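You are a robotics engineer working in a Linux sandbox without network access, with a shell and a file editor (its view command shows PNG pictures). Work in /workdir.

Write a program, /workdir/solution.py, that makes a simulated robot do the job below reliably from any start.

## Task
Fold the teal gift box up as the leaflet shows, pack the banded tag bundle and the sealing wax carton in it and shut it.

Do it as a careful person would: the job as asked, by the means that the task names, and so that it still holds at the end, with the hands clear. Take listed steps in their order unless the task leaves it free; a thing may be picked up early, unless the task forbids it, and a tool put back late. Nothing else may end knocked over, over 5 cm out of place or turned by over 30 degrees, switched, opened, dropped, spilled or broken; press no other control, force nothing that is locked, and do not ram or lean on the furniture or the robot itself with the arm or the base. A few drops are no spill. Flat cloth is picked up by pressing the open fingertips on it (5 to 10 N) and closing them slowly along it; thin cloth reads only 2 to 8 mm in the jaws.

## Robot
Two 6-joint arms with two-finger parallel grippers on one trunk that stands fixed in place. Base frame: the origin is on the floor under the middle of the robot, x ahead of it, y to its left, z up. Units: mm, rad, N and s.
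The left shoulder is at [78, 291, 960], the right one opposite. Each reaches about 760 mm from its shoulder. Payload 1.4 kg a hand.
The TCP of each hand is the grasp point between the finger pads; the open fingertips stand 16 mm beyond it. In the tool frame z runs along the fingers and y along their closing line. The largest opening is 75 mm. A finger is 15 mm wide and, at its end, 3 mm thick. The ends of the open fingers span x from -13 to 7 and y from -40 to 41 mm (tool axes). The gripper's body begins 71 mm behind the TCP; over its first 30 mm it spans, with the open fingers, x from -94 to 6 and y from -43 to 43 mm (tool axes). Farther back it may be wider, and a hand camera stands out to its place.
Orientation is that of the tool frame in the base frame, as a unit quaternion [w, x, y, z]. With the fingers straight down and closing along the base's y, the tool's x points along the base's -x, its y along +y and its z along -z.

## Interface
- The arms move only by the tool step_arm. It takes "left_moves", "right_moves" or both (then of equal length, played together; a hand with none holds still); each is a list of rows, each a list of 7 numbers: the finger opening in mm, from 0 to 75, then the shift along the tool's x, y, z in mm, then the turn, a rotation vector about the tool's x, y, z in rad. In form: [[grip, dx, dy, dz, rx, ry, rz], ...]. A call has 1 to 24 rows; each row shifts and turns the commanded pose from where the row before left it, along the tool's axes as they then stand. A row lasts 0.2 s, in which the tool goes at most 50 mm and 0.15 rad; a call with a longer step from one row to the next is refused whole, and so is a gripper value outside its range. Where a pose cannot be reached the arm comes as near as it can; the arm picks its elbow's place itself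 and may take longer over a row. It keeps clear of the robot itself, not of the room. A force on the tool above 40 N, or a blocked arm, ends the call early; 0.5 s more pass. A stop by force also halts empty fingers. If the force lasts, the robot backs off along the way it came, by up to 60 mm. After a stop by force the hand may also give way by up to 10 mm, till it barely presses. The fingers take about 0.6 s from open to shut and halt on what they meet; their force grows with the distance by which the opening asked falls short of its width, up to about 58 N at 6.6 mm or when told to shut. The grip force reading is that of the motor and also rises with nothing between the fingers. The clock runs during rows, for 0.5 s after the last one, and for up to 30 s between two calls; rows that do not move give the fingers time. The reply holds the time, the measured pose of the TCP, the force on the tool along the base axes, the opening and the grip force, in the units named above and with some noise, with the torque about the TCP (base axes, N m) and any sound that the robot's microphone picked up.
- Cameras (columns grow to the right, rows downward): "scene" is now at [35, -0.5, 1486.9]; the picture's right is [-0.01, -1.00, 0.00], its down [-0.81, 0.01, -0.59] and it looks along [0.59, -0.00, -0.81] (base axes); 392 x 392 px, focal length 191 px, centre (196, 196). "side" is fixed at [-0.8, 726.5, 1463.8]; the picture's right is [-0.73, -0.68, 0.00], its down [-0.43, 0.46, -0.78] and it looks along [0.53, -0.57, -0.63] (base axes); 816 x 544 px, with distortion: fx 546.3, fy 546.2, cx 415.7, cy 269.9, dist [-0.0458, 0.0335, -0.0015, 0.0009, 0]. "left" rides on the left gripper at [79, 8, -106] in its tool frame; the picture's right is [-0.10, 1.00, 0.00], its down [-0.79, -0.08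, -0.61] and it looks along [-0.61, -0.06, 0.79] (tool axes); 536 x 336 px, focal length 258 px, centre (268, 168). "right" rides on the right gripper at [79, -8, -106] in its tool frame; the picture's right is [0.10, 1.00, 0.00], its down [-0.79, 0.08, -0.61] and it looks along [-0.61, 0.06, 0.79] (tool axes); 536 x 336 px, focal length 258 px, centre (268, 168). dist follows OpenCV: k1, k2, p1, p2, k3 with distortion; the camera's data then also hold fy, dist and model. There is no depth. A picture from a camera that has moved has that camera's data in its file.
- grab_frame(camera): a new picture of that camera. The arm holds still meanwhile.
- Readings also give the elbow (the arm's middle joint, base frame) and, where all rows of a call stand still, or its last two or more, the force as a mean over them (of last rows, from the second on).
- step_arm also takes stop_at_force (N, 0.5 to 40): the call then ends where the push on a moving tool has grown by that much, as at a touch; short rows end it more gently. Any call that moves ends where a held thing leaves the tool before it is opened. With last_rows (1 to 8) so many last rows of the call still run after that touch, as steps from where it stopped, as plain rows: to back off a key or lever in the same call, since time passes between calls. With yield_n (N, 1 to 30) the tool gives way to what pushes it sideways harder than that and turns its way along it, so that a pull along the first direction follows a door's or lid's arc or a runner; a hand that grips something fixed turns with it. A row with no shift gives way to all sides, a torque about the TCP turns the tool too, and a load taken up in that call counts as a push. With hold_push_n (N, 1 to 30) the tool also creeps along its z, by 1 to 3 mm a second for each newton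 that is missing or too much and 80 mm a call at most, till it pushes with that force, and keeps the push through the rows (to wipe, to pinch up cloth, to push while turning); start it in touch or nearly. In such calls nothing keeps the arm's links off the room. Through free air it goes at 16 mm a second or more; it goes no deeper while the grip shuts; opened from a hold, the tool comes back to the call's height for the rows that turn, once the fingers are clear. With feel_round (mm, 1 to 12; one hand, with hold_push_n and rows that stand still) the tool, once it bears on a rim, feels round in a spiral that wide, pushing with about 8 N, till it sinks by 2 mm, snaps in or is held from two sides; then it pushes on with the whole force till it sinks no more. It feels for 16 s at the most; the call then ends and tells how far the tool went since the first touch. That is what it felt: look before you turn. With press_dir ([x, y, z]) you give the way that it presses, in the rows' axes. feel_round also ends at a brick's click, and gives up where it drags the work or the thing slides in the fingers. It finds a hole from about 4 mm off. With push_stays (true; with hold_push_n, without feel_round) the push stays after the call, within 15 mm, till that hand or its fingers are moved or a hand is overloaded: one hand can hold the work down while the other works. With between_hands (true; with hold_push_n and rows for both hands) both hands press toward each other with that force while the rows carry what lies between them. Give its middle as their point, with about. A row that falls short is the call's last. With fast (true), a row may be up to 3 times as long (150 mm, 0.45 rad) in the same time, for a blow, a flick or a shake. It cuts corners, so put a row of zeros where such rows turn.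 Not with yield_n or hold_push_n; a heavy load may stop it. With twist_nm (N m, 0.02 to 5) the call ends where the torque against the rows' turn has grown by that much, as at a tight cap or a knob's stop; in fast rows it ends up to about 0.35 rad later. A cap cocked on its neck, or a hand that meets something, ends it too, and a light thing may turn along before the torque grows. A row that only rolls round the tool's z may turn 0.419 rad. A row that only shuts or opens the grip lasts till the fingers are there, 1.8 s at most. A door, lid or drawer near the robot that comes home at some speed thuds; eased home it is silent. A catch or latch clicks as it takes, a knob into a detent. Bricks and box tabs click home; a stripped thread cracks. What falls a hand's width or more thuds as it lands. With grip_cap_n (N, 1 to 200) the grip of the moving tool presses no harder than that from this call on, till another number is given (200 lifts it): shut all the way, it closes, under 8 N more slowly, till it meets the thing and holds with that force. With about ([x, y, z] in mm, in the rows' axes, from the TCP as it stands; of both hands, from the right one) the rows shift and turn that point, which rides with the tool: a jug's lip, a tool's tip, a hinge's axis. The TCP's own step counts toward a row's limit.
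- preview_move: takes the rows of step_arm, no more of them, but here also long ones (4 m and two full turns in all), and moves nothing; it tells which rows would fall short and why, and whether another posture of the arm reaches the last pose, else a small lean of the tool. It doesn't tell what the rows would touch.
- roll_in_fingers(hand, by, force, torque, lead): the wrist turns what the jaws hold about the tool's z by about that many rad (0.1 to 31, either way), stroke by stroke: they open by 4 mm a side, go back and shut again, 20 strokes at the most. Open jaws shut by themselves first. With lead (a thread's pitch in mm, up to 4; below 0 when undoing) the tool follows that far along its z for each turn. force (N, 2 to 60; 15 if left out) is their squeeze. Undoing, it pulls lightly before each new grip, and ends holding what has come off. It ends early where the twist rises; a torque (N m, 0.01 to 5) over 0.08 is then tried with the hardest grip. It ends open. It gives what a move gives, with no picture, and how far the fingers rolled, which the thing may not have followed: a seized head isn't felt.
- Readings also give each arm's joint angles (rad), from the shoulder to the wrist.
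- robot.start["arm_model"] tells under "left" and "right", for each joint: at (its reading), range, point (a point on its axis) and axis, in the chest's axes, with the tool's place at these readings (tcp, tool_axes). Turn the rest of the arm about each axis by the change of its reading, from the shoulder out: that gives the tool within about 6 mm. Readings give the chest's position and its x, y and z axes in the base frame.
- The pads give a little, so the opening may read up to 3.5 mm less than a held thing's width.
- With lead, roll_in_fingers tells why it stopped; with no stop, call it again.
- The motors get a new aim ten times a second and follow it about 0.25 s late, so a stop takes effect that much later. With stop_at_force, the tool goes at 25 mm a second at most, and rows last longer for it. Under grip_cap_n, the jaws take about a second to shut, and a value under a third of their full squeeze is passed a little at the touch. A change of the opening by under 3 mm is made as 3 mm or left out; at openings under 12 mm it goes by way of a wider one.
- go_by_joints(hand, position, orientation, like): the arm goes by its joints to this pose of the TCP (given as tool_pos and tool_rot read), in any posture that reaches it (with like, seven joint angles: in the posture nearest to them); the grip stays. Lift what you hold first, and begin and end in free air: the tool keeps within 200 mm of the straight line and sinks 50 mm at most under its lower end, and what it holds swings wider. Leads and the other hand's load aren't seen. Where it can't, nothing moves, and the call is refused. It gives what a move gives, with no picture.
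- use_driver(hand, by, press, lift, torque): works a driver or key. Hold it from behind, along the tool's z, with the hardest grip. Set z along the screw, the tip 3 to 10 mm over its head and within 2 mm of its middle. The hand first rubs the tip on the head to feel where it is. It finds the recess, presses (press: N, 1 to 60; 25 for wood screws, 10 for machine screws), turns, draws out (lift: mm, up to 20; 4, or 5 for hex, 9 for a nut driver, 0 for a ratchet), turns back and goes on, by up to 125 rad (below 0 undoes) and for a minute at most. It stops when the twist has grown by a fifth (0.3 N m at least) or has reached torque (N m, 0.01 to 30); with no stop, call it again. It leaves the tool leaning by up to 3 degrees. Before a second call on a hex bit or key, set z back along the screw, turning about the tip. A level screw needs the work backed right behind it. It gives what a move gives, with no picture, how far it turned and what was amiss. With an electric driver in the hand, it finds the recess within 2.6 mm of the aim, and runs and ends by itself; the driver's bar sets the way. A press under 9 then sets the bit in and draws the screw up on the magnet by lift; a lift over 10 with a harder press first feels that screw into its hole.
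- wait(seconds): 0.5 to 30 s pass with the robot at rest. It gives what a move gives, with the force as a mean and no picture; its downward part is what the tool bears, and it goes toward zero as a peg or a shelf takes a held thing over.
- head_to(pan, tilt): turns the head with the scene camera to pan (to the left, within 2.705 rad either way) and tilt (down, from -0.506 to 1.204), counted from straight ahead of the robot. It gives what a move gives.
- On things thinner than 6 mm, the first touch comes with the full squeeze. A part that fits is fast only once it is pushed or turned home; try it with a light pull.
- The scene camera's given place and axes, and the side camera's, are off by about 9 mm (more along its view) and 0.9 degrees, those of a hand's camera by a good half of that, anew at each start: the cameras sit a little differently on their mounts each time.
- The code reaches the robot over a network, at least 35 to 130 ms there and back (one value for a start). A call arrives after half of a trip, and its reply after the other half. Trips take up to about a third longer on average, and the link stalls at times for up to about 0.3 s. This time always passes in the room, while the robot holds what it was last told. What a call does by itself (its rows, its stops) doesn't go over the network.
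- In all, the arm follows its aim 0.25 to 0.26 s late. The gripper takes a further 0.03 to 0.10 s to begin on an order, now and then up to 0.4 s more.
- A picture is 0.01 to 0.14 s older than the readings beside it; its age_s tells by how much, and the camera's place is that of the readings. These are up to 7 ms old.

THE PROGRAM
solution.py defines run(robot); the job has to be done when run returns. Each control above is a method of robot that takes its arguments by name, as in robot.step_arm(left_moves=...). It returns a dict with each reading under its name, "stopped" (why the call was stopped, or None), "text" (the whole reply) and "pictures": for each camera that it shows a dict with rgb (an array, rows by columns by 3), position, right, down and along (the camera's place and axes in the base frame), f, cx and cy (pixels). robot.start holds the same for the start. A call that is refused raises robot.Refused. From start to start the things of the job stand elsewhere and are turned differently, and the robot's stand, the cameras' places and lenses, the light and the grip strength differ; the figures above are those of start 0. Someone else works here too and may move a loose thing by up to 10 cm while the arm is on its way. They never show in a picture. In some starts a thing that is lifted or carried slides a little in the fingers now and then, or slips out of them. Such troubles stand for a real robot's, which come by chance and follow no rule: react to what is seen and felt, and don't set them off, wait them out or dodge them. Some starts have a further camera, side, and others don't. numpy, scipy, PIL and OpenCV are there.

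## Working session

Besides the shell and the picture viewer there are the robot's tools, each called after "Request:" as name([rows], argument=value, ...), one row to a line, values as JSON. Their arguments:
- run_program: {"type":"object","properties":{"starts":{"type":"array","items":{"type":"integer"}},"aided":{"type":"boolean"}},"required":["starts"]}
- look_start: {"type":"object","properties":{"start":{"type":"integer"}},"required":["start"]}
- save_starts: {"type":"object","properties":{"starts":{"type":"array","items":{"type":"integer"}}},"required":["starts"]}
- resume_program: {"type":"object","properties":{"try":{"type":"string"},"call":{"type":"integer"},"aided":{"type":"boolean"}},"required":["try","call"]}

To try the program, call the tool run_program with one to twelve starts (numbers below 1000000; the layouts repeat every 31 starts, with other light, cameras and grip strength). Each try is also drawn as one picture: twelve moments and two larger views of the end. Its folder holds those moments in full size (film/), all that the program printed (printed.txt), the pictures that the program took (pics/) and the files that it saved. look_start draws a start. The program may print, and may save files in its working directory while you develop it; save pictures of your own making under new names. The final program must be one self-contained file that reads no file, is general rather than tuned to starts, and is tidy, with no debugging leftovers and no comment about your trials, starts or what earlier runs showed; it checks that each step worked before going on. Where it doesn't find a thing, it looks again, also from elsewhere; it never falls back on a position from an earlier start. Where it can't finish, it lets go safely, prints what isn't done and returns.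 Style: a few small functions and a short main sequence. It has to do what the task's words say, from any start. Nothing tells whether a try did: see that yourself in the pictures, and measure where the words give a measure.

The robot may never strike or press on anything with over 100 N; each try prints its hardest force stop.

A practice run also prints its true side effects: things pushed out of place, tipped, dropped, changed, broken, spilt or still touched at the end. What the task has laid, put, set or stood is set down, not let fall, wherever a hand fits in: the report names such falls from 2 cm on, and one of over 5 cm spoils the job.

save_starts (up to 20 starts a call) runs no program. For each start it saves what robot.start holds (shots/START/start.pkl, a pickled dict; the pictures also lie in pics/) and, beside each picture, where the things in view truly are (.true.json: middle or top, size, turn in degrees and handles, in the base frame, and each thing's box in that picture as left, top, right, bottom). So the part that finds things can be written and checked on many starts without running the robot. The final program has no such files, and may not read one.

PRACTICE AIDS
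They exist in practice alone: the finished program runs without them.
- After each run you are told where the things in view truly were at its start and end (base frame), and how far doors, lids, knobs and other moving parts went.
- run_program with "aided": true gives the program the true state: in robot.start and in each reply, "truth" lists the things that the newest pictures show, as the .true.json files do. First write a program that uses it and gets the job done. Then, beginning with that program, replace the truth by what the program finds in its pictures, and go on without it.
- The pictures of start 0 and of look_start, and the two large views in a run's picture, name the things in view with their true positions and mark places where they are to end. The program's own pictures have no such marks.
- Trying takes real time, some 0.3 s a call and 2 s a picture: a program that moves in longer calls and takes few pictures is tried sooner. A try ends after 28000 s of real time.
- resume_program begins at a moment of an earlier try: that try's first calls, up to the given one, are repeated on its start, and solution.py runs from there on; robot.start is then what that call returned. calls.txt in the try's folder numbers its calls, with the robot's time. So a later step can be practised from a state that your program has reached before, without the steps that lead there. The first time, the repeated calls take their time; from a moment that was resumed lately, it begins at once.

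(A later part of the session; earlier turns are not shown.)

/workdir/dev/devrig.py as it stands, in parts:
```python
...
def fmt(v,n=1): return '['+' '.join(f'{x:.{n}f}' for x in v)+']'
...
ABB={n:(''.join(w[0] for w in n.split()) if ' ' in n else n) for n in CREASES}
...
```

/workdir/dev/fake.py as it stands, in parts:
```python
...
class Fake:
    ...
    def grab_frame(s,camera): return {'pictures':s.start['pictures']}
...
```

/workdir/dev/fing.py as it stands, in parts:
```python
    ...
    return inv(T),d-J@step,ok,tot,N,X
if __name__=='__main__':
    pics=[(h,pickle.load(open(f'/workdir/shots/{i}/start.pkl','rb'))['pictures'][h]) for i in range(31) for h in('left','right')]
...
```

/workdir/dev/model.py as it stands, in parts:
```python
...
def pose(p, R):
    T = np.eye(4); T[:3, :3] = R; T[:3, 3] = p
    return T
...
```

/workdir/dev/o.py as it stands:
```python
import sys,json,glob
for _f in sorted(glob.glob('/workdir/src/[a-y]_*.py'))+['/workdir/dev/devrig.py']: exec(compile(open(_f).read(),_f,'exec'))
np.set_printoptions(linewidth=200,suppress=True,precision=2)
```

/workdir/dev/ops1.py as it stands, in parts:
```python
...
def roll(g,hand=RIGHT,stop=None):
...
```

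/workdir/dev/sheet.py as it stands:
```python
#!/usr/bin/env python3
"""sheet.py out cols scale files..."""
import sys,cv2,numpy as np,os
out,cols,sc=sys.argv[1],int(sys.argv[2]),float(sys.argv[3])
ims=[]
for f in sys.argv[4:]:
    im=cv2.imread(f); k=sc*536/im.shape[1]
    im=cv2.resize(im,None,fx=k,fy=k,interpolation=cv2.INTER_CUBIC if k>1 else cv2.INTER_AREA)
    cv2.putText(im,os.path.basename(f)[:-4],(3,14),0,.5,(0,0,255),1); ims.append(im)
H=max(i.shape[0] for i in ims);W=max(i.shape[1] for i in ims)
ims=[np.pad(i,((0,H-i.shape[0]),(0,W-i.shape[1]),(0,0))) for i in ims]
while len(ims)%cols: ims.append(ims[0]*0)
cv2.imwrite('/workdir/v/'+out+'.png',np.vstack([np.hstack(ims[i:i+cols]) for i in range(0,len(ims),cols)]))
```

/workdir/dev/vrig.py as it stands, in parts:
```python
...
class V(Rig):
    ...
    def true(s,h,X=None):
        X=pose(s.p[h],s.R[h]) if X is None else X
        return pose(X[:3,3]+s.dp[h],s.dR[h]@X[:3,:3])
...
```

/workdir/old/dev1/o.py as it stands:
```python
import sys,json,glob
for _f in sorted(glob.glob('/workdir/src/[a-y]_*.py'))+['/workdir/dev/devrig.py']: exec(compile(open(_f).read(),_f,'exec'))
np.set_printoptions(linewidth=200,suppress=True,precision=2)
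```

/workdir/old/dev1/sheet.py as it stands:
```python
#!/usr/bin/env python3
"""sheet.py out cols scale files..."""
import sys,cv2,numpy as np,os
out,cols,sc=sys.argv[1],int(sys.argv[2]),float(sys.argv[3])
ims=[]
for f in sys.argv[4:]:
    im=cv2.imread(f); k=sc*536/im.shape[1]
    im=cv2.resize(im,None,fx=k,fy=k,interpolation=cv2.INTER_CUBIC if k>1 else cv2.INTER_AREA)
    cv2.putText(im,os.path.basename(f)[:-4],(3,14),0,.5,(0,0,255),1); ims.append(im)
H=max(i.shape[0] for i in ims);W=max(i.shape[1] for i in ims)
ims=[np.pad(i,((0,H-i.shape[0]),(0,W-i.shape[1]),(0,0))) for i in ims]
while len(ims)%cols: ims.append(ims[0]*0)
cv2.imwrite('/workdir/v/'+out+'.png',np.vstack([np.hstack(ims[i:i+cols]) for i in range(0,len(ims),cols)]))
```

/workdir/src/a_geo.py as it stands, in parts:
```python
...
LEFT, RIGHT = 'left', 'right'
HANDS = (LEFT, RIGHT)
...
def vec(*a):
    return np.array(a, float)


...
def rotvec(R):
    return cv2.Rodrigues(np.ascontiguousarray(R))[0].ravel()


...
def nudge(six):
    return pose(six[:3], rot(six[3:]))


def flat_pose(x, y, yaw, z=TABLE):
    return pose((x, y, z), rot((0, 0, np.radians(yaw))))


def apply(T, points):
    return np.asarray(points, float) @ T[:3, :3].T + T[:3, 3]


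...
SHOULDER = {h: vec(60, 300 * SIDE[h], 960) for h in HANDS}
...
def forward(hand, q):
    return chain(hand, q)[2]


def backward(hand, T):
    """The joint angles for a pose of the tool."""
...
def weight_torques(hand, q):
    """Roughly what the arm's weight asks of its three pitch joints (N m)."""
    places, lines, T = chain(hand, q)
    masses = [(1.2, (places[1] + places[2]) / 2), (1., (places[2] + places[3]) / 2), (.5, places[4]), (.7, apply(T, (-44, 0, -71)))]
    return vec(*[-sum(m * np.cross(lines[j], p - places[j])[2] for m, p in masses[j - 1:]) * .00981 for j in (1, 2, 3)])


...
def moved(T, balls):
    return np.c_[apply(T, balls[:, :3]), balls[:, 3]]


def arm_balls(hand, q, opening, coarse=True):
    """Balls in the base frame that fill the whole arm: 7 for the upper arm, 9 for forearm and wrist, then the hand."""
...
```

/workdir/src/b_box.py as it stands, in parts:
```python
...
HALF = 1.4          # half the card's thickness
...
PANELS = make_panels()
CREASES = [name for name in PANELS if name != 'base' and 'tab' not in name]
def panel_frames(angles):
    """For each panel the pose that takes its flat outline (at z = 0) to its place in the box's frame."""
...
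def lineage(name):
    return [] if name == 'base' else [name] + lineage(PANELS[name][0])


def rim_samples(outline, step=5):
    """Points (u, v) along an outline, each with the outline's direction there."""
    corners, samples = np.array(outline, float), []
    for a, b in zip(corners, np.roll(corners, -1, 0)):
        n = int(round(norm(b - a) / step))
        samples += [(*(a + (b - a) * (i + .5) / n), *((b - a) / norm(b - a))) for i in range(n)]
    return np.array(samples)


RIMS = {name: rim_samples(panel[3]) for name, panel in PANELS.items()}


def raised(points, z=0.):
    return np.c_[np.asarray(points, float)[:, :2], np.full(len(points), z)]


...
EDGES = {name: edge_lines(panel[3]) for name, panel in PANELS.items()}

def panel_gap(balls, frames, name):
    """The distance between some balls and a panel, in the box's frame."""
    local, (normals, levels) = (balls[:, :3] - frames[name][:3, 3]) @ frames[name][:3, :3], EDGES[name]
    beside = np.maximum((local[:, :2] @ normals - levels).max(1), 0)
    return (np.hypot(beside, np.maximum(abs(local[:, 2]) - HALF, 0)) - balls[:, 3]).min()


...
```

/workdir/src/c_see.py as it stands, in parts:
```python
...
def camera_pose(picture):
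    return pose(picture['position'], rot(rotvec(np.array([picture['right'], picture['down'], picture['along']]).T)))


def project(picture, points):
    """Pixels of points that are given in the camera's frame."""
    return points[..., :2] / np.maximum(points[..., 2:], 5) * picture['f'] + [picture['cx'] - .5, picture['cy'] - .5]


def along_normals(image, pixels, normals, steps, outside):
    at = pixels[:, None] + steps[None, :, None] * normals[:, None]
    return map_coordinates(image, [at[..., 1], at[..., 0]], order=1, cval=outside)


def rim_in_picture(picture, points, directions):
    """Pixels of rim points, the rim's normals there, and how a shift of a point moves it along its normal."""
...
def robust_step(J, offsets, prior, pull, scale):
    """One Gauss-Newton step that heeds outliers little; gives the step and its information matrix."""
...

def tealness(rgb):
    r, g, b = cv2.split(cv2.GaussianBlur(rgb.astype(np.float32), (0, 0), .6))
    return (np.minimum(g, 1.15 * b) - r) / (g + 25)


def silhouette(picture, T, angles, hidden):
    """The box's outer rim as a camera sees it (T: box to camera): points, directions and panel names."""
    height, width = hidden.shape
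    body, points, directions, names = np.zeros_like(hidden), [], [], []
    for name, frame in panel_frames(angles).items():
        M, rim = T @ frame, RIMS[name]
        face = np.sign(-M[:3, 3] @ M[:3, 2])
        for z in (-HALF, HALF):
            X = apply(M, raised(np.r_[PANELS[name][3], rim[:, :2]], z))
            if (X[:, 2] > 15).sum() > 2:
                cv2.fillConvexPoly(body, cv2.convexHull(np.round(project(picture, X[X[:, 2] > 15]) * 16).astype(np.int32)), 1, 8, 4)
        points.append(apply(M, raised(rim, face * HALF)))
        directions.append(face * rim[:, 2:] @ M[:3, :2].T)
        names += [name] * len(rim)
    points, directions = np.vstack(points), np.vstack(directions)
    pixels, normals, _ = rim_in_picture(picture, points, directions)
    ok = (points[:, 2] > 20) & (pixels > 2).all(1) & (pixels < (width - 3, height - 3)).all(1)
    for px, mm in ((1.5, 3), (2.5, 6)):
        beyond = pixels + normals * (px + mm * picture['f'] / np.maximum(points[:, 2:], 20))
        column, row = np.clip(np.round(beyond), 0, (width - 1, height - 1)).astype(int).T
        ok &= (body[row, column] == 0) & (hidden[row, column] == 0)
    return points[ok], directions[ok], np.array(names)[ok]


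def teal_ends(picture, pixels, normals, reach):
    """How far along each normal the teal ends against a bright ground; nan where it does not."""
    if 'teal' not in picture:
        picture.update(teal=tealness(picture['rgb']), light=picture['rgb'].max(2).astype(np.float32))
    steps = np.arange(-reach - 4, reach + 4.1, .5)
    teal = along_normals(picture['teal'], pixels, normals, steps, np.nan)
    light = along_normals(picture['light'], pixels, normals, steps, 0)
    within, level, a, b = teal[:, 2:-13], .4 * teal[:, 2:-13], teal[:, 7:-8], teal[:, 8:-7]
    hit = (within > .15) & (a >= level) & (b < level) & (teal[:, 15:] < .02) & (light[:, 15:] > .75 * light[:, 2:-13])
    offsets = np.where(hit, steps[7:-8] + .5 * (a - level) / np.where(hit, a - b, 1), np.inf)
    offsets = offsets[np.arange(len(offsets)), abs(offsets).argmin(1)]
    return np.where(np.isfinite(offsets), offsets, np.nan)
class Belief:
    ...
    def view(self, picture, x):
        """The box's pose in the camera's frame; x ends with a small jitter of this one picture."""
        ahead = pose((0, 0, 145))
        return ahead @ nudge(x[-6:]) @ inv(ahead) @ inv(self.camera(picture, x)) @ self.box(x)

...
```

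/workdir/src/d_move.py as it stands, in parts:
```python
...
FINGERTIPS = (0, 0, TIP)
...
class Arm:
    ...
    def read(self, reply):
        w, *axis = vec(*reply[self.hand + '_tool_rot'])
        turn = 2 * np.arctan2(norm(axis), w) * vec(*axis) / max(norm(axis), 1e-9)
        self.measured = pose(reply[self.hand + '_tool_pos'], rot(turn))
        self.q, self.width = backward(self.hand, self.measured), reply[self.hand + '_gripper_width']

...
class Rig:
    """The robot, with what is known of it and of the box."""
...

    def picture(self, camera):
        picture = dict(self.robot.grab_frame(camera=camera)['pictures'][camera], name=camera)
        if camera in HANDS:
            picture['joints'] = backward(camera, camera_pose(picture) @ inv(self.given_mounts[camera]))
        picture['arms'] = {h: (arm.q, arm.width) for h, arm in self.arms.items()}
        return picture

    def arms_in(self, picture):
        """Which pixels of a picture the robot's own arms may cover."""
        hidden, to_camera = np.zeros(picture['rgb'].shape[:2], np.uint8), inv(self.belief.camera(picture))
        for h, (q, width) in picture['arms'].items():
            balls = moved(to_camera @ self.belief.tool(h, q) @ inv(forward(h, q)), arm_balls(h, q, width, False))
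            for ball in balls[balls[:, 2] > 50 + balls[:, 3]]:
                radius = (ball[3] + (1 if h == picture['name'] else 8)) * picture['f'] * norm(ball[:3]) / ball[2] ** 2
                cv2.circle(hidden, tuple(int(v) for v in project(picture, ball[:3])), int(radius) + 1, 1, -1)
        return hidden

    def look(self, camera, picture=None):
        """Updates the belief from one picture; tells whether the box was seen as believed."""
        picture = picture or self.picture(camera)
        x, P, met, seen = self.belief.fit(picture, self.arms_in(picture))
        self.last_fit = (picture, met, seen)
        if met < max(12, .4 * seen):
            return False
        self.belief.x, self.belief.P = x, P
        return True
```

```bash
cd /workdir; python3 - <<'E'
s=open('src/c_see.py').read()
head=s[:s.index('def tealness')]
new='''def tealness(rgb):
    r, g, b = cv2.split(cv2.GaussianBlur(rgb.astype(np.float32), (0, 0), .6))
    return (np.minimum(g, 1.15 * b) - r) / (g + 25), (g + b) / 2 - r


def first_hit(frames, points):
    """For the ray through each point, at what share of the way to it each panel is met; inf where it is not."""
    met = np.full((len(frames), len(points)), np.inf)
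    for i, (name, M) in enumerate(frames.items()):
        rays, eye, (normals, levels) = points @ M[:3, :3], -M[:3, 3] @ M[:3, :3], EDGES[name]
        for z in (-HALF, HALF):
            share = (z - eye[2]) / (rays[:, 2] + 1e-9)
            inside = ((eye[:2] + share[:, None] * rays[:, :2]) @ normals < levels + .3).all(1) & (share > 0)
            met[i] = np.where(inside, np.minimum(met[i], share), met[i])
    return met


def visible_rim(picture, T, angles, wanted=PANELS):
    """Where a camera sees teal end (T: box to camera): points, the rim's directions, and the panels' numbers."""
    frames, parts = {name: T @ F for name, F in panel_frames(angles).items()}, []
    for i, (name, M) in enumerate(frames.items()):
        if name in wanted:
            rim, face = RIMS[name], np.sign(-M[:3, 3] @ M[:3, 2])
            X = apply(M, raised(rim, face * HALF))
            facing = -((rim[:, [3, 2]] * (1, -1)) @ M[:3, :2].T * X).sum(1) / norm(X, axis=1)
            parts.append(np.c_[X, face * rim[:, 2:4] @ M[:3, :2].T, np.full(len(X), i), facing, rim[:, 4], abs(M[:3, 3] @ M[:3, 2]) / norm(X, axis=1)])
    rim = np.vstack(parts)
    pixels, (height, width) = project(picture, rim[:, :3]), picture['teal'].shape
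    rim = rim[(rim[:, 2] > 30) & (pixels > 4).all(1) & (pixels < (width - 5, height - 5)).all(1) & (rim[:, 9] * picture['f'] > .08 * rim[:, 2])]
    X, directions, panels = rim[:, :3], rim[:, 3:6], rim[:, 6].astype(int)
    pixels, normals, _ = rim_in_picture(picture, X, directions)
    thick = 2 * HALF * np.maximum(rim[:, 7], 0) * picture['f'] / X[:, 2]
    past = np.c_[normals * (thick[:, None] + 3) / picture['f'], np.zeros(len(X))] * X[:, 2:]
    before, beyond = np.split(first_hit(frames, np.vstack([X, X + past])), 2, axis=1)
    before[panels, np.arange(len(X))] = np.inf
    ok = (before.min(0) > 1 - 3 / X[:, 2]) & (np.isinf(beyond.min(0)) | (rim[:, 8] * thick > 1.5))
    ok &= np.isfinite(along_normals(picture['teal'], pixels, normals, vec(-3, 0, 3), np.nan)).all(1)
    return X[ok], directions[ok], panels[ok]


def teal_ends(picture, pixels, normals, reach):
    """How far along each normal the teal ends; nan where it does not."""
    steps = np.arange(-reach - 3, reach + 3.1, .5)
    teal, blue = (along_normals(picture[key], pixels, normals, steps, np.nan) for key in ('teal', 'blue'))
    a, b, c = (blue[:, i:i - 12 or None] - blue[:, i + 4:i - 8] for i in (3, 4, 5))
    within, after = teal[:, 1:-11], np.minimum(np.minimum(teal[:, 8:-4], teal[:, 10:-2]), teal[:, 12:])
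    hit = (b >= a) & (b > c) & (b > .35 * blue[:, 1:-11]) & (within > .14) & (after < .35 * within)
    offsets = np.where(hit, steps[6:-6] + .25 * (c - a) / np.where(hit, 2 * b - a - c, 1), np.inf)
    offsets = offsets[np.arange(len(offsets)), abs(offsets).argmin(1)]
    return np.where(np.isfinite(offsets), offsets, np.nan)


CARRIES = np.array([[crease in lineage(name) for crease in CREASES] for name in PANELS])


class Fit:
    """Fits the box to one picture. z holds a nudge of its pose in the camera's frame, then the changes of the angles."""

    def __init__(self, picture, T, angles, spread):
        self.picture, self.T, self.angles, self.spread, self.prior = picture, T, angles, spread, inv(spread)

    def state(self, z):
        return nudge(z[:6]) @ self.T, dict(zip(CREASES, self.angles + z[6:]))

    def agreement(self, z, wanted=PANELS):
        """How many rim points are met, and how many should be in view."""
        X, directions, _ = visible_rim(self.picture, *self.state(z), wanted)
        pixels, normals, _ = rim_in_picture(self.picture, X, directions)
        return np.nansum(np.exp(-(teal_ends(self.picture, pixels, normals, 3) / 1.8) ** 2)) if len(X) else 0, len(X)

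    def score(self, z, wanted=PANELS):
        met, seen = self.agreement(z, wanted)
        return met - .4 * seen - .5 * z @ self.prior @ z

    def refine(self, z, reaches):
        """Draws the rim to the nearest ends of teal within a shrinking reach; gives z and its information matrix."""
        information = self.prior
        for reach in reaches:
            T, angles = self.state(z)
            X, directions, panels = visible_rim(self.picture, T, angles)
            if len(X) < 10:
                break
            pixels, normals, G = rim_in_picture(self.picture, X, directions)
            J, frames = np.c_[G, np.cross(X - z[:3], G), CARRIES[panels]], panel_frames(angles)
            for i, name in enumerate(CREASES):
                M, (_, point, axis, _) = T @ frames[name], PANELS[name]
                J[:, 6 + i] *= np.radians((X - apply(M, (*point, 0))) @ np.cross(np.eye(3), M[:3, :2] @ axis).T * G).sum(1)
            offsets = teal_ends(self.picture, pixels, normals, reach)
            ok = np.isfinite(offsets)
            step, information = robust_step(J[ok], offsets[ok], self.prior, self.prior @ z, max(reach / 4, .7))
            z = z + step
        return z, information

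    def scan(self, z):
        """Tries each doubtful crease at all its likely angles."""
        for i, name in enumerate(CREASES):
            spread, unit = np.sqrt(self.spread[6 + i, 6 + i]), np.arange(len(z)) == 6 + i
            if spread > 2.5:
                carried = [other for other in PANELS if name in lineage(other)]
                trials = np.r_[z[6 + i], np.linspace(-2.8, 2.8, min(int(3 * spread), 45)) * spread]
                z = max((np.where(unit, turn, z) for turn in trials), key=lambda t: self.score(t, carried))
        return z

    def solve(self):
        """The best z of up to a few beginnings, with its information matrix."""
        X = visible_rim(self.picture, *self.state(np.zeros(len(self.spread))))[0]
        X = X if len(X) else self.T[None, :3, 3]
        moves = np.array([np.c_[np.eye(3), np.cross(np.eye(3), p).T] * self.picture['f'] / max(p[2], 60) for p in X[::10]])[:, :2]
        reach = np.clip(2.5 * np.sqrt((moves @ self.spread[:6, :6] * moves).sum(2).max(1)).mean(), 8, 50)
        reaches, root, chance, found = [int(r) for r in np.geomspace(reach, 4, 6)], np.linalg.cholesky(self.spread), np.random.default_rng(0), []
        for attempt in range(5):
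            z = self.refine(root @ chance.normal(size=len(root)) * (attempt > 0), reaches)[0]
            found.append(self.refine(self.scan(z), (6, 4, 3, 3)))
            met, seen = self.agreement(found[-1][0])
            if met > .72 * seen:
                break
        return max(found, key=lambda fit: self.score(fit[0]))


class Belief:
    """A Kalman filter over the errors of both arms and of the scene camera, the box's place and its creases' angles."""
    ARM = {LEFT: 0, RIGHT: 27}
    SCENE, PLACE, ANGLE = 54, 60, 63
    LOCAL = [1.2] * 3 + [.005] * 3

    def __init__(self, mounts):
        arm = [.035] * 6 + [.003, .003, .008] + [2] * 3 + [.015] * 3 + [3] * 3 + [.008] * 3 + self.LOCAL
        spread = vec(*arm, *arm, 7, 7, 12, .015, .015, .015, 100, 100, 30, *[.3] * len(CREASES))
        self.x, self.P, self.mounts = np.zeros(len(spread)), np.diag(spread ** 2), mounts

    def errors(self, hand, x=None):
        """An arm's joint offsets, sag, tool error (with what is peculiar to this posture) and base error."""
        e = (self.x if x is None else x)[self.ARM[hand]:]
        return e[:6], e[6:9], nudge(e[9:15] + e[21:27]), pose(SHOULDER[hand]) @ nudge(e[15:21]) @ pose(-SHOULDER[hand])

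    def tool(self, hand, q, x=None):
        """Where the tool truly is at these joint readings."""
        offsets, sag, tool, base = self.errors(hand, x)
        return base @ forward(hand, q + offsets + np.r_[0, sag * weight_torques(hand, q), 0, 0]) @ tool

    def joints(self, hand, T):
        """The joint readings at which the tool truly has that pose."""
        offsets, sag, tool, base = self.errors(hand)
        q = backward(hand, inv(base) @ T @ inv(tool)) - offsets
        return q - np.r_[0, sag * weight_torques(hand, q), 0, 0]

    def camera(self, picture, x=None):
        x = self.x if x is None else x
        if picture['name'] == 'scene':
            return camera_pose(picture) @ nudge(x[self.SCENE:self.PLACE])
        return self.tool(picture['name'], picture['joints'], x) @ self.mounts[picture['name']]

    @property
    def place(self):
        return self.x[self.PLACE:self.ANGLE]

    def box(self, x=None):
        return flat_pose(*(self.x if x is None else x)[self.PLACE:self.ANGLE])

    def angles(self):
        return dict(zip(CREASES, self.x[self.ANGLE:]))

    def doubt(self, name):
        return np.sqrt(self.P.diagonal()[self.ANGLE + CREASES.index(name)])

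    def assume(self, first, values, spreads):
        for i, (value, spread) in enumerate(zip(values, spreads), first):
            self.P[i, :] = self.P[:, i] = 0
            self.x[i], self.P[i, i] = value, spread ** 2

    def expect(self, name, angle, spread):
        self.assume(self.ANGLE + CREASES.index(name), [angle], [spread])

    def new_posture(self, hand):
        self.assume(self.ARM[hand] + 21, np.zeros(6), self.LOCAL)

    def unsettle(self, shift, turn):
        """The box may have moved by about so much, and its creases may have crept."""
        loose = np.arange(self.PLACE, len(self.x))
        self.P[loose, loose] += vec(shift, shift, turn, *[.012 * abs(a) + .1 for a in self.x[self.ANGLE:]]) ** 2

    def learn(self, measure, value, spread):
        """Takes in that measure(x) is about `value`."""
        now = measure(self.x)
        H = np.array([(measure(self.x + 1e-4 * unit) - now) / 1e-4 for unit in np.eye(len(self.x))])
        gain = self.P @ H / (H @ self.P @ H + spread ** 2)
        self.x, self.P = self.x + gain * (value - now), self.P - np.outer(gain, H @ self.P)

    def see(self, picture):
        """Takes in a picture if the box in it is about as believed; gives the counts of rim points met and in view."""
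        T = inv(self.camera(picture)) @ self.box()

        def change(x):
            D = inv(self.camera(picture, x)) @ self.box(x) @ inv(T)
            return np.r_[D[:3, 3], rotvec(D[:3, :3] * 1.) if abs(D[:3, :3] - np.eye(3)).max() > 1e-3 else (D[2, 1], D[0, 2], D[1, 0]), (x - self.x)[self.ANGLE:]]

        A = np.array([change(self.x + 1e-4 * unit) / 1e-4 for unit in np.eye(len(self.x))]).T
        spread = A @ self.P @ A.T + np.diag(vec(.3, .3, .4, .0012, .0012, .002, *[.01] * len(CREASES)) ** 2)
        fit = Fit(picture, T, self.x[self.ANGLE:], spread)
        z, information = fit.solve()
        met, seen = fit.agreement(z)
        if met >= max(12, .5 * seen):
            gain = self.P @ A.T @ fit.prior
            x = self.x + gain @ z
            self.x, self.P = x + gain @ (A @ (x - self.x) - change(x)), self.P - gain @ (spread - inv(information)) @ gain.T
        return met, seen
'''
open('src/c_see.py','w').write(head+new)
s=open('src/b_box.py').read()
a=s.index('def rim_samples'); b=s.index('def raised')
rims=s[a:b]; s=s[:a]+s[b:]
s=s.replace('''def panel_gap''','''def rim_samples(outline, step=5):
    """Points (u, v) along an outline, each with the outline's direction there and whether the card is cut there."""
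    corners, samples = np.array(outline, float), []
    for a, b in zip(corners, np.roll(corners, -1, 0)):
        n, run = int(round(norm(b - a) / step)), (b - a) / norm(b - a)
        for point in a + (b - a) * (np.arange(n)[:, None] + .5) / n:
            beside = point + (run[1], -run[0])
            samples.append((*point, *run, not any((beside @ normals < levels).all() for normals, levels in EDGES.values())))
    return np.array(samples)


RIMS = {name: rim_samples(panel[3]) for name, panel in PANELS.items()}


def panel_gap''')
open('src/b_box.py','w').write(s)
s=open('src/d_move.py').read()
a=s.index('    def picture(self')
s=s[:a]+'''    def picture(self, camera):
        picture = dict(self.robot.grab_frame(camera=camera)['pictures'][camera], name=camera)
        if camera in HANDS:
            picture['joints'] = backward(camera, camera_pose(picture) @ inv(self.given_mounts[camera]))
        picture['arms'] = {h: (arm.q, arm.width) for h, arm in self.arms.items()}
        return self.prepared(picture)

    def prepared(self, picture):
        """Adds to a picture how teal each pixel is, with nan where the robot's own arms may be."""
        hidden, to_camera = np.zeros(picture['rgb'].shape[:2], np.uint8), inv(self.belief.camera(picture))
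        for h, (q, width) in picture['arms'].items():
            balls = moved(to_camera @ self.belief.tool(h, q) @ inv(forward(h, q)), arm_balls(h, q, width, False))
            for ball in balls[balls[:, 2] > 50 + balls[:, 3]]:
                radius = (ball[3] + (1.5 if h == picture['name'] else 8)) * picture['f'] * norm(ball[:3]) / ball[2] ** 2
                cv2.circle(hidden, tuple(int(v) for v in project(picture, ball[:3])), int(radius) + 1, 1, -1)
        picture['teal'], picture['blue'] = tealness(picture['rgb'])
        picture['teal'][hidden > 0] = np.nan
        return picture

    def look(self, camera, picture=None):
        """Updates the belief from one picture; tells whether the box was seen as believed."""
        picture = picture or self.picture(camera)
        met, seen = self.belief.see(picture)
        self.last_fit = (picture, met, seen)
        return met >= max(12, .5 * seen)
'''
open('src/d_move.py','w').write(s)
E
cat > dev/tv.py <<'E'
exec(open('/workdir/dev/o.py').read())
import copy
def load(f):
    d=pickle.load(open(f,'rb')); o=d['belief']; b=Belief(o['mounts'])
    if len(o['x'])==len(b.x): b.x,b.P=o['x'].copy(),o['P'].copy()
    else:
        idx=list(range(21))+list(range(27,48))+list(range(54,76)); b.x[idx]=o['x']; b.P[np.ix_(idx,idx)]=o['P']
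    g=Rig.__new__(Rig); g.belief=b; p=g.prepared(d['picture']); return g,p,d
def marks(b,p,k=1):
    im=cv2.resize(p['rgb'][...,::-1],None,fx=k,fy=k,interpolation=cv2.INTER_CUBIC)
    X,D,N=visible_rim(p,inv(b.camera(p))@b.box(),b.angles())
    if len(X):
        px,n,_=rim_in_picture(p,X,D); o=teal_ends(p,px,n,3)
        for a,c in zip(px,o): cv2.circle(im,tuple(int(v*16) for v in (a+.5)*k-.5),int(16*1.3),(0,255,0) if abs(c)<1.3 else (0,0,255),-1,cv2.LINE_AA,4)
    return im
def tip(b,p): return apply(inv(b.box())@b.tool(p['name'],p['joints']),FINGERTIPS) if p['name']!='scene' else b.place.copy()
if __name__=='__main__':
    R=np.random.default_rng(1); bad=0; n=0
    for f in sys.argv[1:]:
        g,p,d=load(f); b=g.belief; tr={k:t['now'] for k,t in d['truth'].items() if 'now' in t}
        for k,a in tr.items(): b.expect(k,a,.5 if k in d['fresh'] else 3)
        b.unsettle(2,1); t=time.time(); b0=copy.deepcopy(b); met,seen=b.see(p); t=time.time()-t; ref=tip(b,p)
        cv2.imwrite('/tmp/'+f.split('/')[-2][:3]+f.split('/')[-2][-2:]+'_'+f[-7:-4]+p['name'][0]+'.png',marks(b,p))
        # perturbed
        c=copy.deepcopy(b0); c.x[60:63]+=R.normal(size=3)*(5,5,2); c.unsettle(6,2.5)
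        X,_,N=visible_rim(p,inv(b.camera(p))@b.box(),b.angles()); names=list(PANELS); cnt={k:(N==names.index(k)).sum() for k in CREASES if k not in('top','front','back','lid')}
        k=max(cnt,key=lambda k:cnt[k]*(1+5*(tr.get(k,0)>10))); c.expect(k,tr.get(k,0)+R.normal()*10,12); t2=time.time(); m2,s2=c.see(p); t2=time.time()-t2
        e=tip(c,p)-ref; ea=c.angles()[k]-tr.get(k,0); flag=abs(e).max()>2 or abs(ea)>4 or met<.6*seen; bad+=flag; n+=1
        if flag or os.environ.get('ALL'): print(f[5:8],f.split('/')[1][-2:],f[-7:-4],p['name'][0],f'{met:.0f}/{seen} {t:.2f}s d{fmt(ref-tip(b0,p))} | {m2:.0f}/{s2} {t2:.2f}s e{fmt(e)} {ABB[k]}({cnt[k]})={tr.get(k,0):.0f} {ea:+.1f}±{c.doubt(k):.1f}')
    print(bad,'of',n)
E
ALL=1 python3 dev/tv.py runs/022_start12/look*.pkl runs/038_start12/look*.pkl
```

```text
Traceback (most recent call last):
  File "/workdir/dev/tv.py", line 20, in <module>
    g,p,d=load(f); b=g.belief; tr={k:t['now'] for k,t in d['truth'].items() if 'now' in t}
          ~~~~^^^
  File "/workdir/dev/tv.py", line 7, in load
    idx=list(range(21))+list(range(27,48))+list(range(54,76)); b.x[idx]=o['x']; b.P[np.ix_(idx,idx)]=o['P']
                                                               ~~~^^^^^
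ValueError: shape mismatch: value array of shape (65,) could not be broadcast to indexing result of shape (64,)
```

```bash
cd /workdir; sed -i 's/range(54,76)/range(54,77)/' dev/tv.py; ALL=1 python3 dev/tv.py runs/022_start12/look*.pkl runs/038_start12/look*.pkl
```

```text
022 12 003 s 339/350 0.21s d[0.6 -0.1 0.8] | 337/350 0.36s e[4.7 3.3 0.5] inner(55)=0 -3.9±7.6
022 12 005 l 151/182 0.23s d[0.7 -1.0 -1.7] | 151/182 0.32s e[-0.0 0.1 -0.1] inner(39)=0 +0.7±1.7
022 12 007 l 167/183 0.26s d[2.2 -2.0 -1.2] | 167/183 0.38s e[0.1 -0.1 -0.0] far(34)=0 -0.4±1.2
022 12 009 l 96/122 0.21s d[2.6 3.3 -1.5] | 98/122 0.29s e[-0.1 0.5 0.1] ffe(32)=-0 +0.8±1.0
022 12 011 l 96/105 0.20s d[2.4 3.2 -1.0] | 96/106 0.28s e[-0.1 1.2 0.1] inner(34)=0 +0.3±1.6
022 12 013 l 149/209 0.59s d[-0.4 1.1 -1.1] | 151/198 0.21s e[-0.0 -0.0 -0.0] fbe(32)=0 -14.2±1.6
022 12 017 l 100/141 0.53s d[-0.3 -1.1 -0.8] | 100/139 0.20s e[0.2 0.2 -0.4] fw(39)=0 -1.5±2.0
022 12 022 l 133/170 0.15s d[0.3 -1.4 -0.3] | 134/170 0.21s e[0.0 -0.0 0.3] far(23)=10 +1.8±1.8
022 12 027 l 141/176 0.16s d[-0.7 0.9 -0.5] | 141/175 0.26s e[0.0 -0.2 -0.0] fw(39)=1 -0.4±1.9
022 12 032 l 103/153 0.68s d[-0.7 -1.8 -0.3] | 100/150 0.88s e[-0.2 0.1 0.2] far(30)=21 +1.2±1.5
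022 12 037 l 93/141 0.54s d[-0.3 -1.3 -0.2] | 93/141 0.98s e[-0.1 -0.1 0.0] far(29)=31 +0.4±1.5
022 12 041 l 72/96 0.15s d[-0.6 -2.0 0.6] | 69/93 0.20s e[-0.1 -1.2 0.3] near(35)=0 +1.3±2.1
022 12 046 l 70/97 0.41s d[-0.6 -2.2 -0.5] | 69/95 0.19s e[0.1 -2.3 -0.1] near(34)=15 +1.2±3.1
022 12 051 l 89/95 0.12s d[-0.1 -0.5 -0.1] | 89/95 0.18s e[-0.1 0.1 -0.0] near(31)=26 -0.3±1.6
022 12 056 l 82/114 0.45s d[0.1 -0.4 -0.4] | 82/114 0.81s e[-0.2 0.4 0.4] near(34)=35 -0.9±1.2
022 12 060 l 56/69 0.11s d[1.2 -1.6 -0.7] | 59/75 0.18s e[-3.0 -1.7 1.2] near(30)=35 -8.9±5.1
022 12 065 l 54/66 0.11s d[1.2 -0.0 -1.0] | 57/67 0.19s e[-2.2 -0.8 0.9] near(29)=53 -4.0±2.0
038 12 322 l 55/69 0.12s d[-1.6 -1.1 -0.9] | 55/68 0.18s e[0.0 -0.1 -0.0] flap(11)=92 +0.4±0.8
038 12 327 l 79/96 0.13s d[1.3 0.3 -0.7] | 80/97 0.20s e[0.0 -0.1 -0.0] flap(17)=92 +0.4±0.6
038 12 332 l 77/97 0.13s d[-0.9 -1.1 -0.7] | 77/96 0.18s e[-0.0 0.0 -0.0] flap(16)=92 +0.4±0.6
038 12 337 l 81/100 0.13s d[1.2 -0.3 -0.6] | 81/99 0.18s e[-0.0 -0.1 -0.0] flap(18)=92 +0.3±0.5
038 12 341 l 114/146 0.15s d[2.7 -1.0 -0.2] | 114/146 0.22s e[0.0 -0.1 0.0] near(24)=89 +0.1±0.7
038 12 348 l 105/159 0.62s d[3.2 -0.5 -0.6] | 105/159 0.96s e[0.1 -0.0 0.1] near(38)=89 +0.1±0.7
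038 12 353 l 101/128 0.13s d[1.0 0.4 0.0] | 102/126 0.19s e[-0.1 -0.0 0.2] flap(18)=92 -2.5±2.2
038 12 358 l 100/117 0.13s d[0.5 -1.5 -0.5] | 100/118 0.19s e[-0.2 -0.1 0.1] flap(15)=92 -2.2±2.5
038 12 364 l 109/142 0.14s d[0.4 -0.8 0.4] | 112/143 0.23s e[-0.0 -0.2 -0.2] far(40)=89 +0.2±0.8
038 12 369 l 146/172 0.15s d[0.5 -1.7 0.3] | 146/174 0.22s e[-0.2 -0.2 -0.2] near(40)=89 -0.5±0.6
5 of 27
```

```bash
cd /workdir; python3 dev/sheet.py a 3 1 /tmp/02212_{013,017,032,037,056,060}l.png /tmp/03812_{327,348,369}l.png
```

```text
(no output)
```

View /workdir/v/a.png

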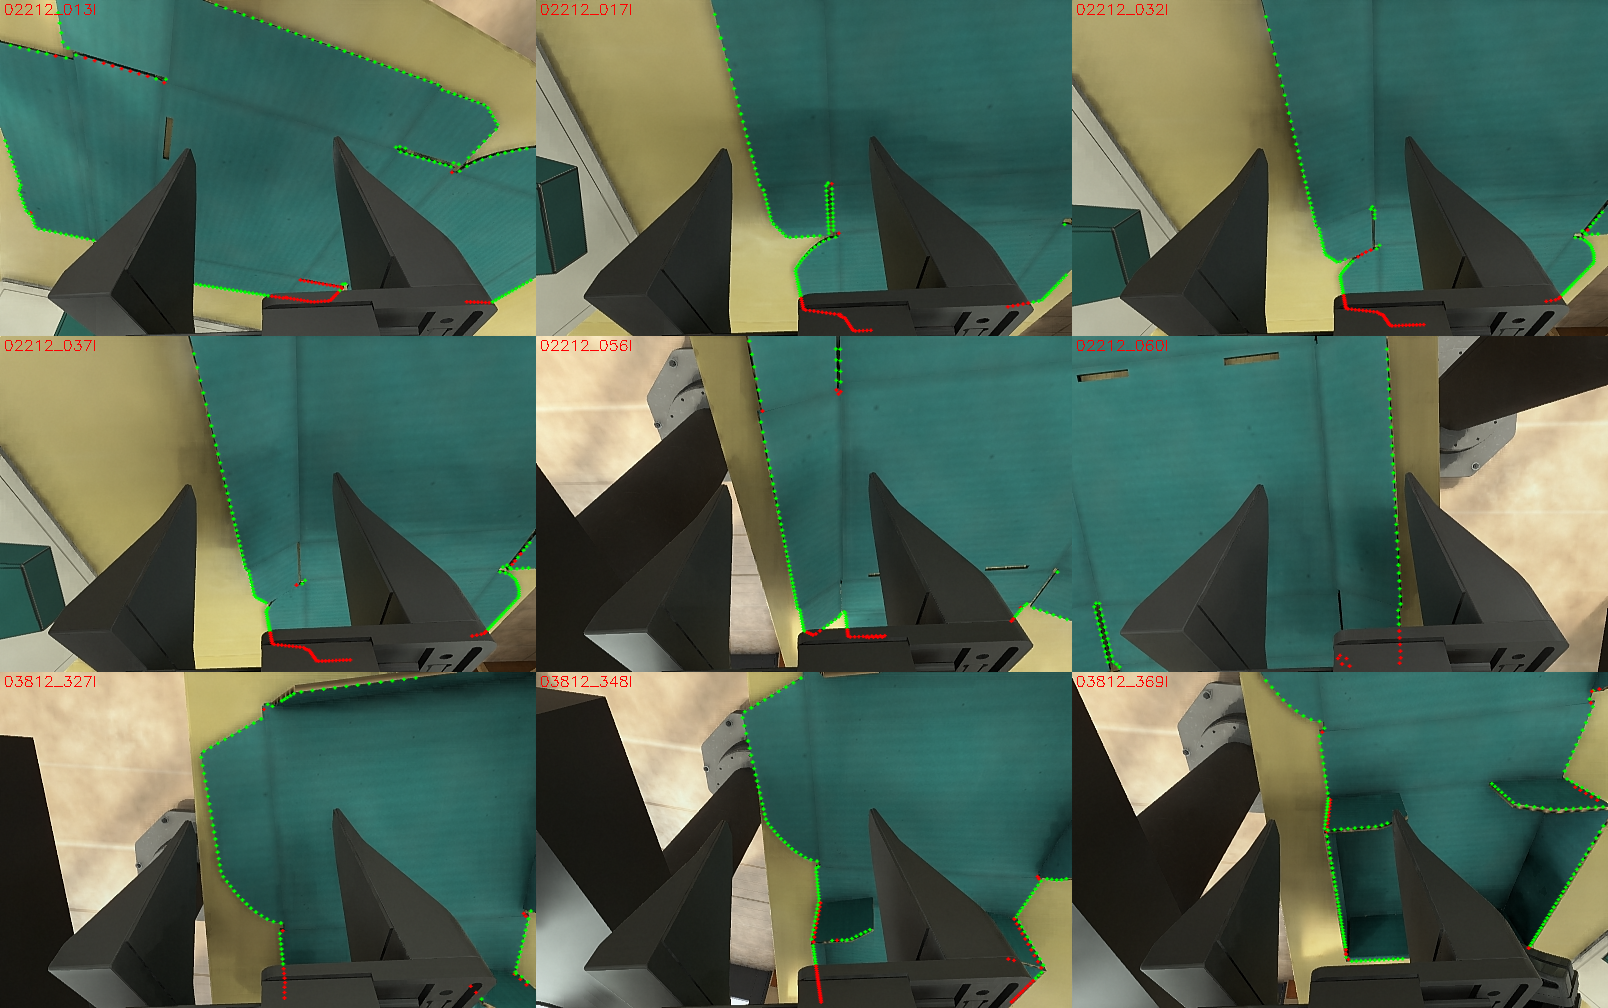

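```bash
cd /workdir; python3 - <<'E'
s=open('src/d_move.py').read()
s=s.replace("""        picture['teal'], picture['blue'] = tealness""","""        if picture['name'] in HANDS:
            hidden[int(project(picture, apply(inv(self.belief.mounts[picture['name']]), (8, 0, -56)))[1]):] = 1
        picture['teal'], picture['blue'] = tealness""")
open('src/d_move.py','w').write(s)
s=open('src/c_see.py').read()
s=s.replace("""                z = max((np.where(unit, turn, z) for turn in trials), key=lambda t: self.score(t, carried))""","""                z = max((np.where(unit, max(turn, -self.angles[i]), z) for turn in trials), key=lambda t: self.score(t, carried))""")
open('src/c_see.py','w').write(s)
E
python3 - <<'E'
exec(open('/workdir/dev/tv.py').read().split("if __name__")[0])
g,p,d=load('/workdir/runs/022_start12/look017.pkl')
for z in(-50,-56,-60,-65,-71): print(z,project(p,apply(inv(g.belief.mounts['left']),(8,0,z))))
E
time python3 dev/tv.py $(ls runs/02[0-7]*/look*.pkl runs/0[34]*/look*.pkl | grep -v '021_start[47]') | cut -c1-130
```

```text
-50 [255.25 244.54]
-56 [254.43 261.14]
-60 [253.83 273.35]
-65 [253.01 290.13]
-71 [251.9  312.86]
020 12 003 s 338/350 0.30s d[0.6 -0.1 0.8] | 337/350 0.37s e[4.7 3.3 0.5] inner(55)=0 -3.9±7.6
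020 12 041 l 26/26 0.21s d[0.7 1.1 0.0] | 26/26 0.32s e[0.8 -3.9 -0.0] far(26)=35 -2.0±10.0
020 12 046 l 20/20 0.20s d[0.2 1.2 -0.0] | 20/20 0.30s e[0.0 3.0 -0.0] far(20)=71 -0.0±6.4
021 12 003 s 338/350 0.31s d[0.6 -0.1 0.8] | 340/350 0.40s e[6.7 2.3 0.3] inner(55)=0 +0.7±7.6
021 12 029 l 52/54 0.17s d[-0.2 -1.0 -0.4] | 51/58 0.27s e[0.1 7.7 0.4] far(31)=6 +1.8±3.6
022 12 003 s 339/350 0.23s d[0.6 -0.1 0.8] | 340/350 0.28s e[6.9 -4.6 0.0] inner(55)=0 +1.3±7.6
022 12 041 l 41/47 0.18s d[-0.7 0.1 -0.3] | 40/49 0.28s e[-0.2 3.6 0.5] near(28)=0 +2.3±3.1
022 12 046 l 42/48 0.18s d[-0.5 -1.5 -0.4] | 41/51 0.29s e[0.1 7.4 -0.1] near(29)=15 +1.3±6.0
022 12 060 l 28/29 0.16s d[1.3 0.4 -0.0] | 30/31 0.25s e[-1.6 3.7 0.0] near(29)=35 -4.0±10.0
022 43 003 s 338/348 0.28s d[0.6 0.2 0.2] | 339/348 0.34s e[4.4 -1.4 0.1] inner(55)=0 -1.2±7.4
022 43 054 l 30/54 0.68s d[-1.0 0.1 0.0] | 30/53 1.07s e[-0.2 -0.1 -0.0] flap(40)=82 -0.5±0.9
022 74 003 s 340/349 0.28s d[0.7 -0.1 0.7] | 340/349 0.35s e[4.7 3.2 0.3] inner(55)=0 +5.7±7.5
023 12 070 l 23/52 0.60s d[0.0 0.0 0.0] | 15/21 0.99s e[-2.4 -5.0 -0.0] near(49)=87 -16.8±6.2
023 12 074 l 40/41 0.23s d[0.2 1.7 -0.1] | 43/59 0.33s e[0.7 -0.5 0.2] far(26)=30 -9.8±9.9
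023 12 117 r 12/16 0.39s d[0.0 0.0 0.0] | 28/62 1.10s e[3.3 0.2 0.0] nbe(8)=73 +3.8±12.0
023 12 123 r 52/83 0.68s d[-0.3 1.1 6.8] | 38/70 1.18s e[10.3 1.9 -6.3] nfe(22)=68 +0.7±1.4
024 12 128 l 56/59 0.19s d[-0.0 0.5 0.3] | 55/59 0.26s e[2.5 -0.5 -1.0] nfe(8)=68 +3.7±1.3
024 12 149 r 15/96 0.69s d[0.0 0.0 0.0] | 80/91 0.29s e[2.2 -1.3 8.6] far(43)=71 -0.2±1.7
025 12 169 l 51/57 0.15s d[0.5 0.3 -0.5] | 42/59 0.19s e[1.6 4.4 -0.0] inner(21)=24 +1.3±2.8
025 12 175 r 117/134 0.16s d[3.1 -0.8 8.2] | 114/132 0.22s e[2.7 0.5 -0.9] inner(52)=24 -1.4±1.3
027 12 198 r 65/90 0.14s d[2.8 -1.2 7.4] | 68/87 0.21s e[6.9 2.2 -1.9] inner(19)=25 +0.5±2.1
035 12 244 s 267/291 0.14s d[-1.6 -0.1 0.6] | 229/246 0.21s e[-1.5 1.4 -0.1] near(46)=89 -10.8±12.0
038 12 348 l 77/89 0.16s d[3.2 -0.5 -0.6] | 76/88 0.22s e[0.2 -0.0 0.1] nbe(8)=72 +5.9±11.5
039 12 377 l 63/102 0.42s d[-0.1 0.7 -0.3] | 63/102 0.81s e[-3.8 2.0 0.7] near(32)=90 -4.5±2.4
040 12 457 s 70/87 0.15s d[-0.6 -2.0 0.5] | 56/66 0.23s e[-0.1 -2.6 0.1] near(31)=90 -2.7±10.9
044 12 471 s 82/96 0.16s d[-0.2 -2.6 0.6] | 44/50 0.24s e[-3.9 -4.4 -0.9] near(47)=90 -5.5±12.0
046 12 480 s 128/165 0.19s d[-0.3 0.8 0.2] | 162/194 0.29s e[-1.7 1.6 -0.4] near(47)=90 +19.3±11.9
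046 12 502 r 77/120 0.85s d[2.5 1.2 0.4] | 72/111 1.33s e[1.1 0.0 -0.4] flap(27)=70 +9.3±11.7
28 of 180
real	1m37.267s
user	1m36.704s
sys	0m0.525s
```

```bash
cd /workdir; sed -i 's/(8, 0, -56)/(8, 0, -63)/' src/d_move.py; python3 - <<'E'
import json,glob
d=json.load(open(glob.glob('/workdir/shots/12/pics/*scene*true.json')[0]))
for t in d['things']:
    if 'gift box ' not in t['name']: print(t)
E
cat > dev/top.py <<'E'
exec(open('/workdir/dev/o.py').read())
def start(k):
    s=pickle.load(open(f'/workdir/shots/{k}/start.pkl','rb')); th={t['name']:t for t in json.load(open(glob.glob(f'/workdir/shots/{k}/pics/*scene*true.json')[0]))['things']}
    class R: pass
    r=R(); r.start=s; g=Rig(r); p=dict(s['pictures']['scene'],name='scene',arms={h:(a.q,a.width) for h,a in g.arms.items()}); return g,g.prepared(p),th
E
python3 - <<'E'
exec(open('/workdir/dev/top.py').read())
ims=[]
for k in (0,14,20,5,24,25,19,6):
    g,p,th=start(k); im=cv2.resize(p['rgb'][90:330,40:352,::-1],None,fx=1.5,fy=1.5,interpolation=cv2.INTER_CUBIC); cv2.putText(im,str(k),(3,14),0,.5,(0,0,255),1); ims.append(im)
cv2.imwrite('/workdir/v/a.png',np.vstack([np.hstack(ims[:4]),np.hstack(ims[4:])]))
E
```

```text
{'name': 'teal gift box', 'centre': [427.0, 179.0, 751.0], 'size': [188.0, 173.0, 3.0], 'yaw': 8.0, 'tilt': 0, 'foot_top_z': [750.0, 753.0], 'box': [133, 187, 173, 230]}
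{'name': 'banded tag bundle', 'centre': [447.0, -126.0, 764.0], 'size': [90.0, 48.0, 16.0], 'yaw': 102.0, 'tilt': 0, 'foot_top_z': [756.0, 772.0], 'box': [207, 191, 228, 205]}
{'name': 'sealing wax carton', 'centre': [348.0, -142.0, 764.0], 'size': [95.0, 42.0, 16.0], 'yaw': 95.0, 'tilt': 0, 'foot_top_z': [756.0, 772.0], 'box': [212, 211, 235, 224]}
```

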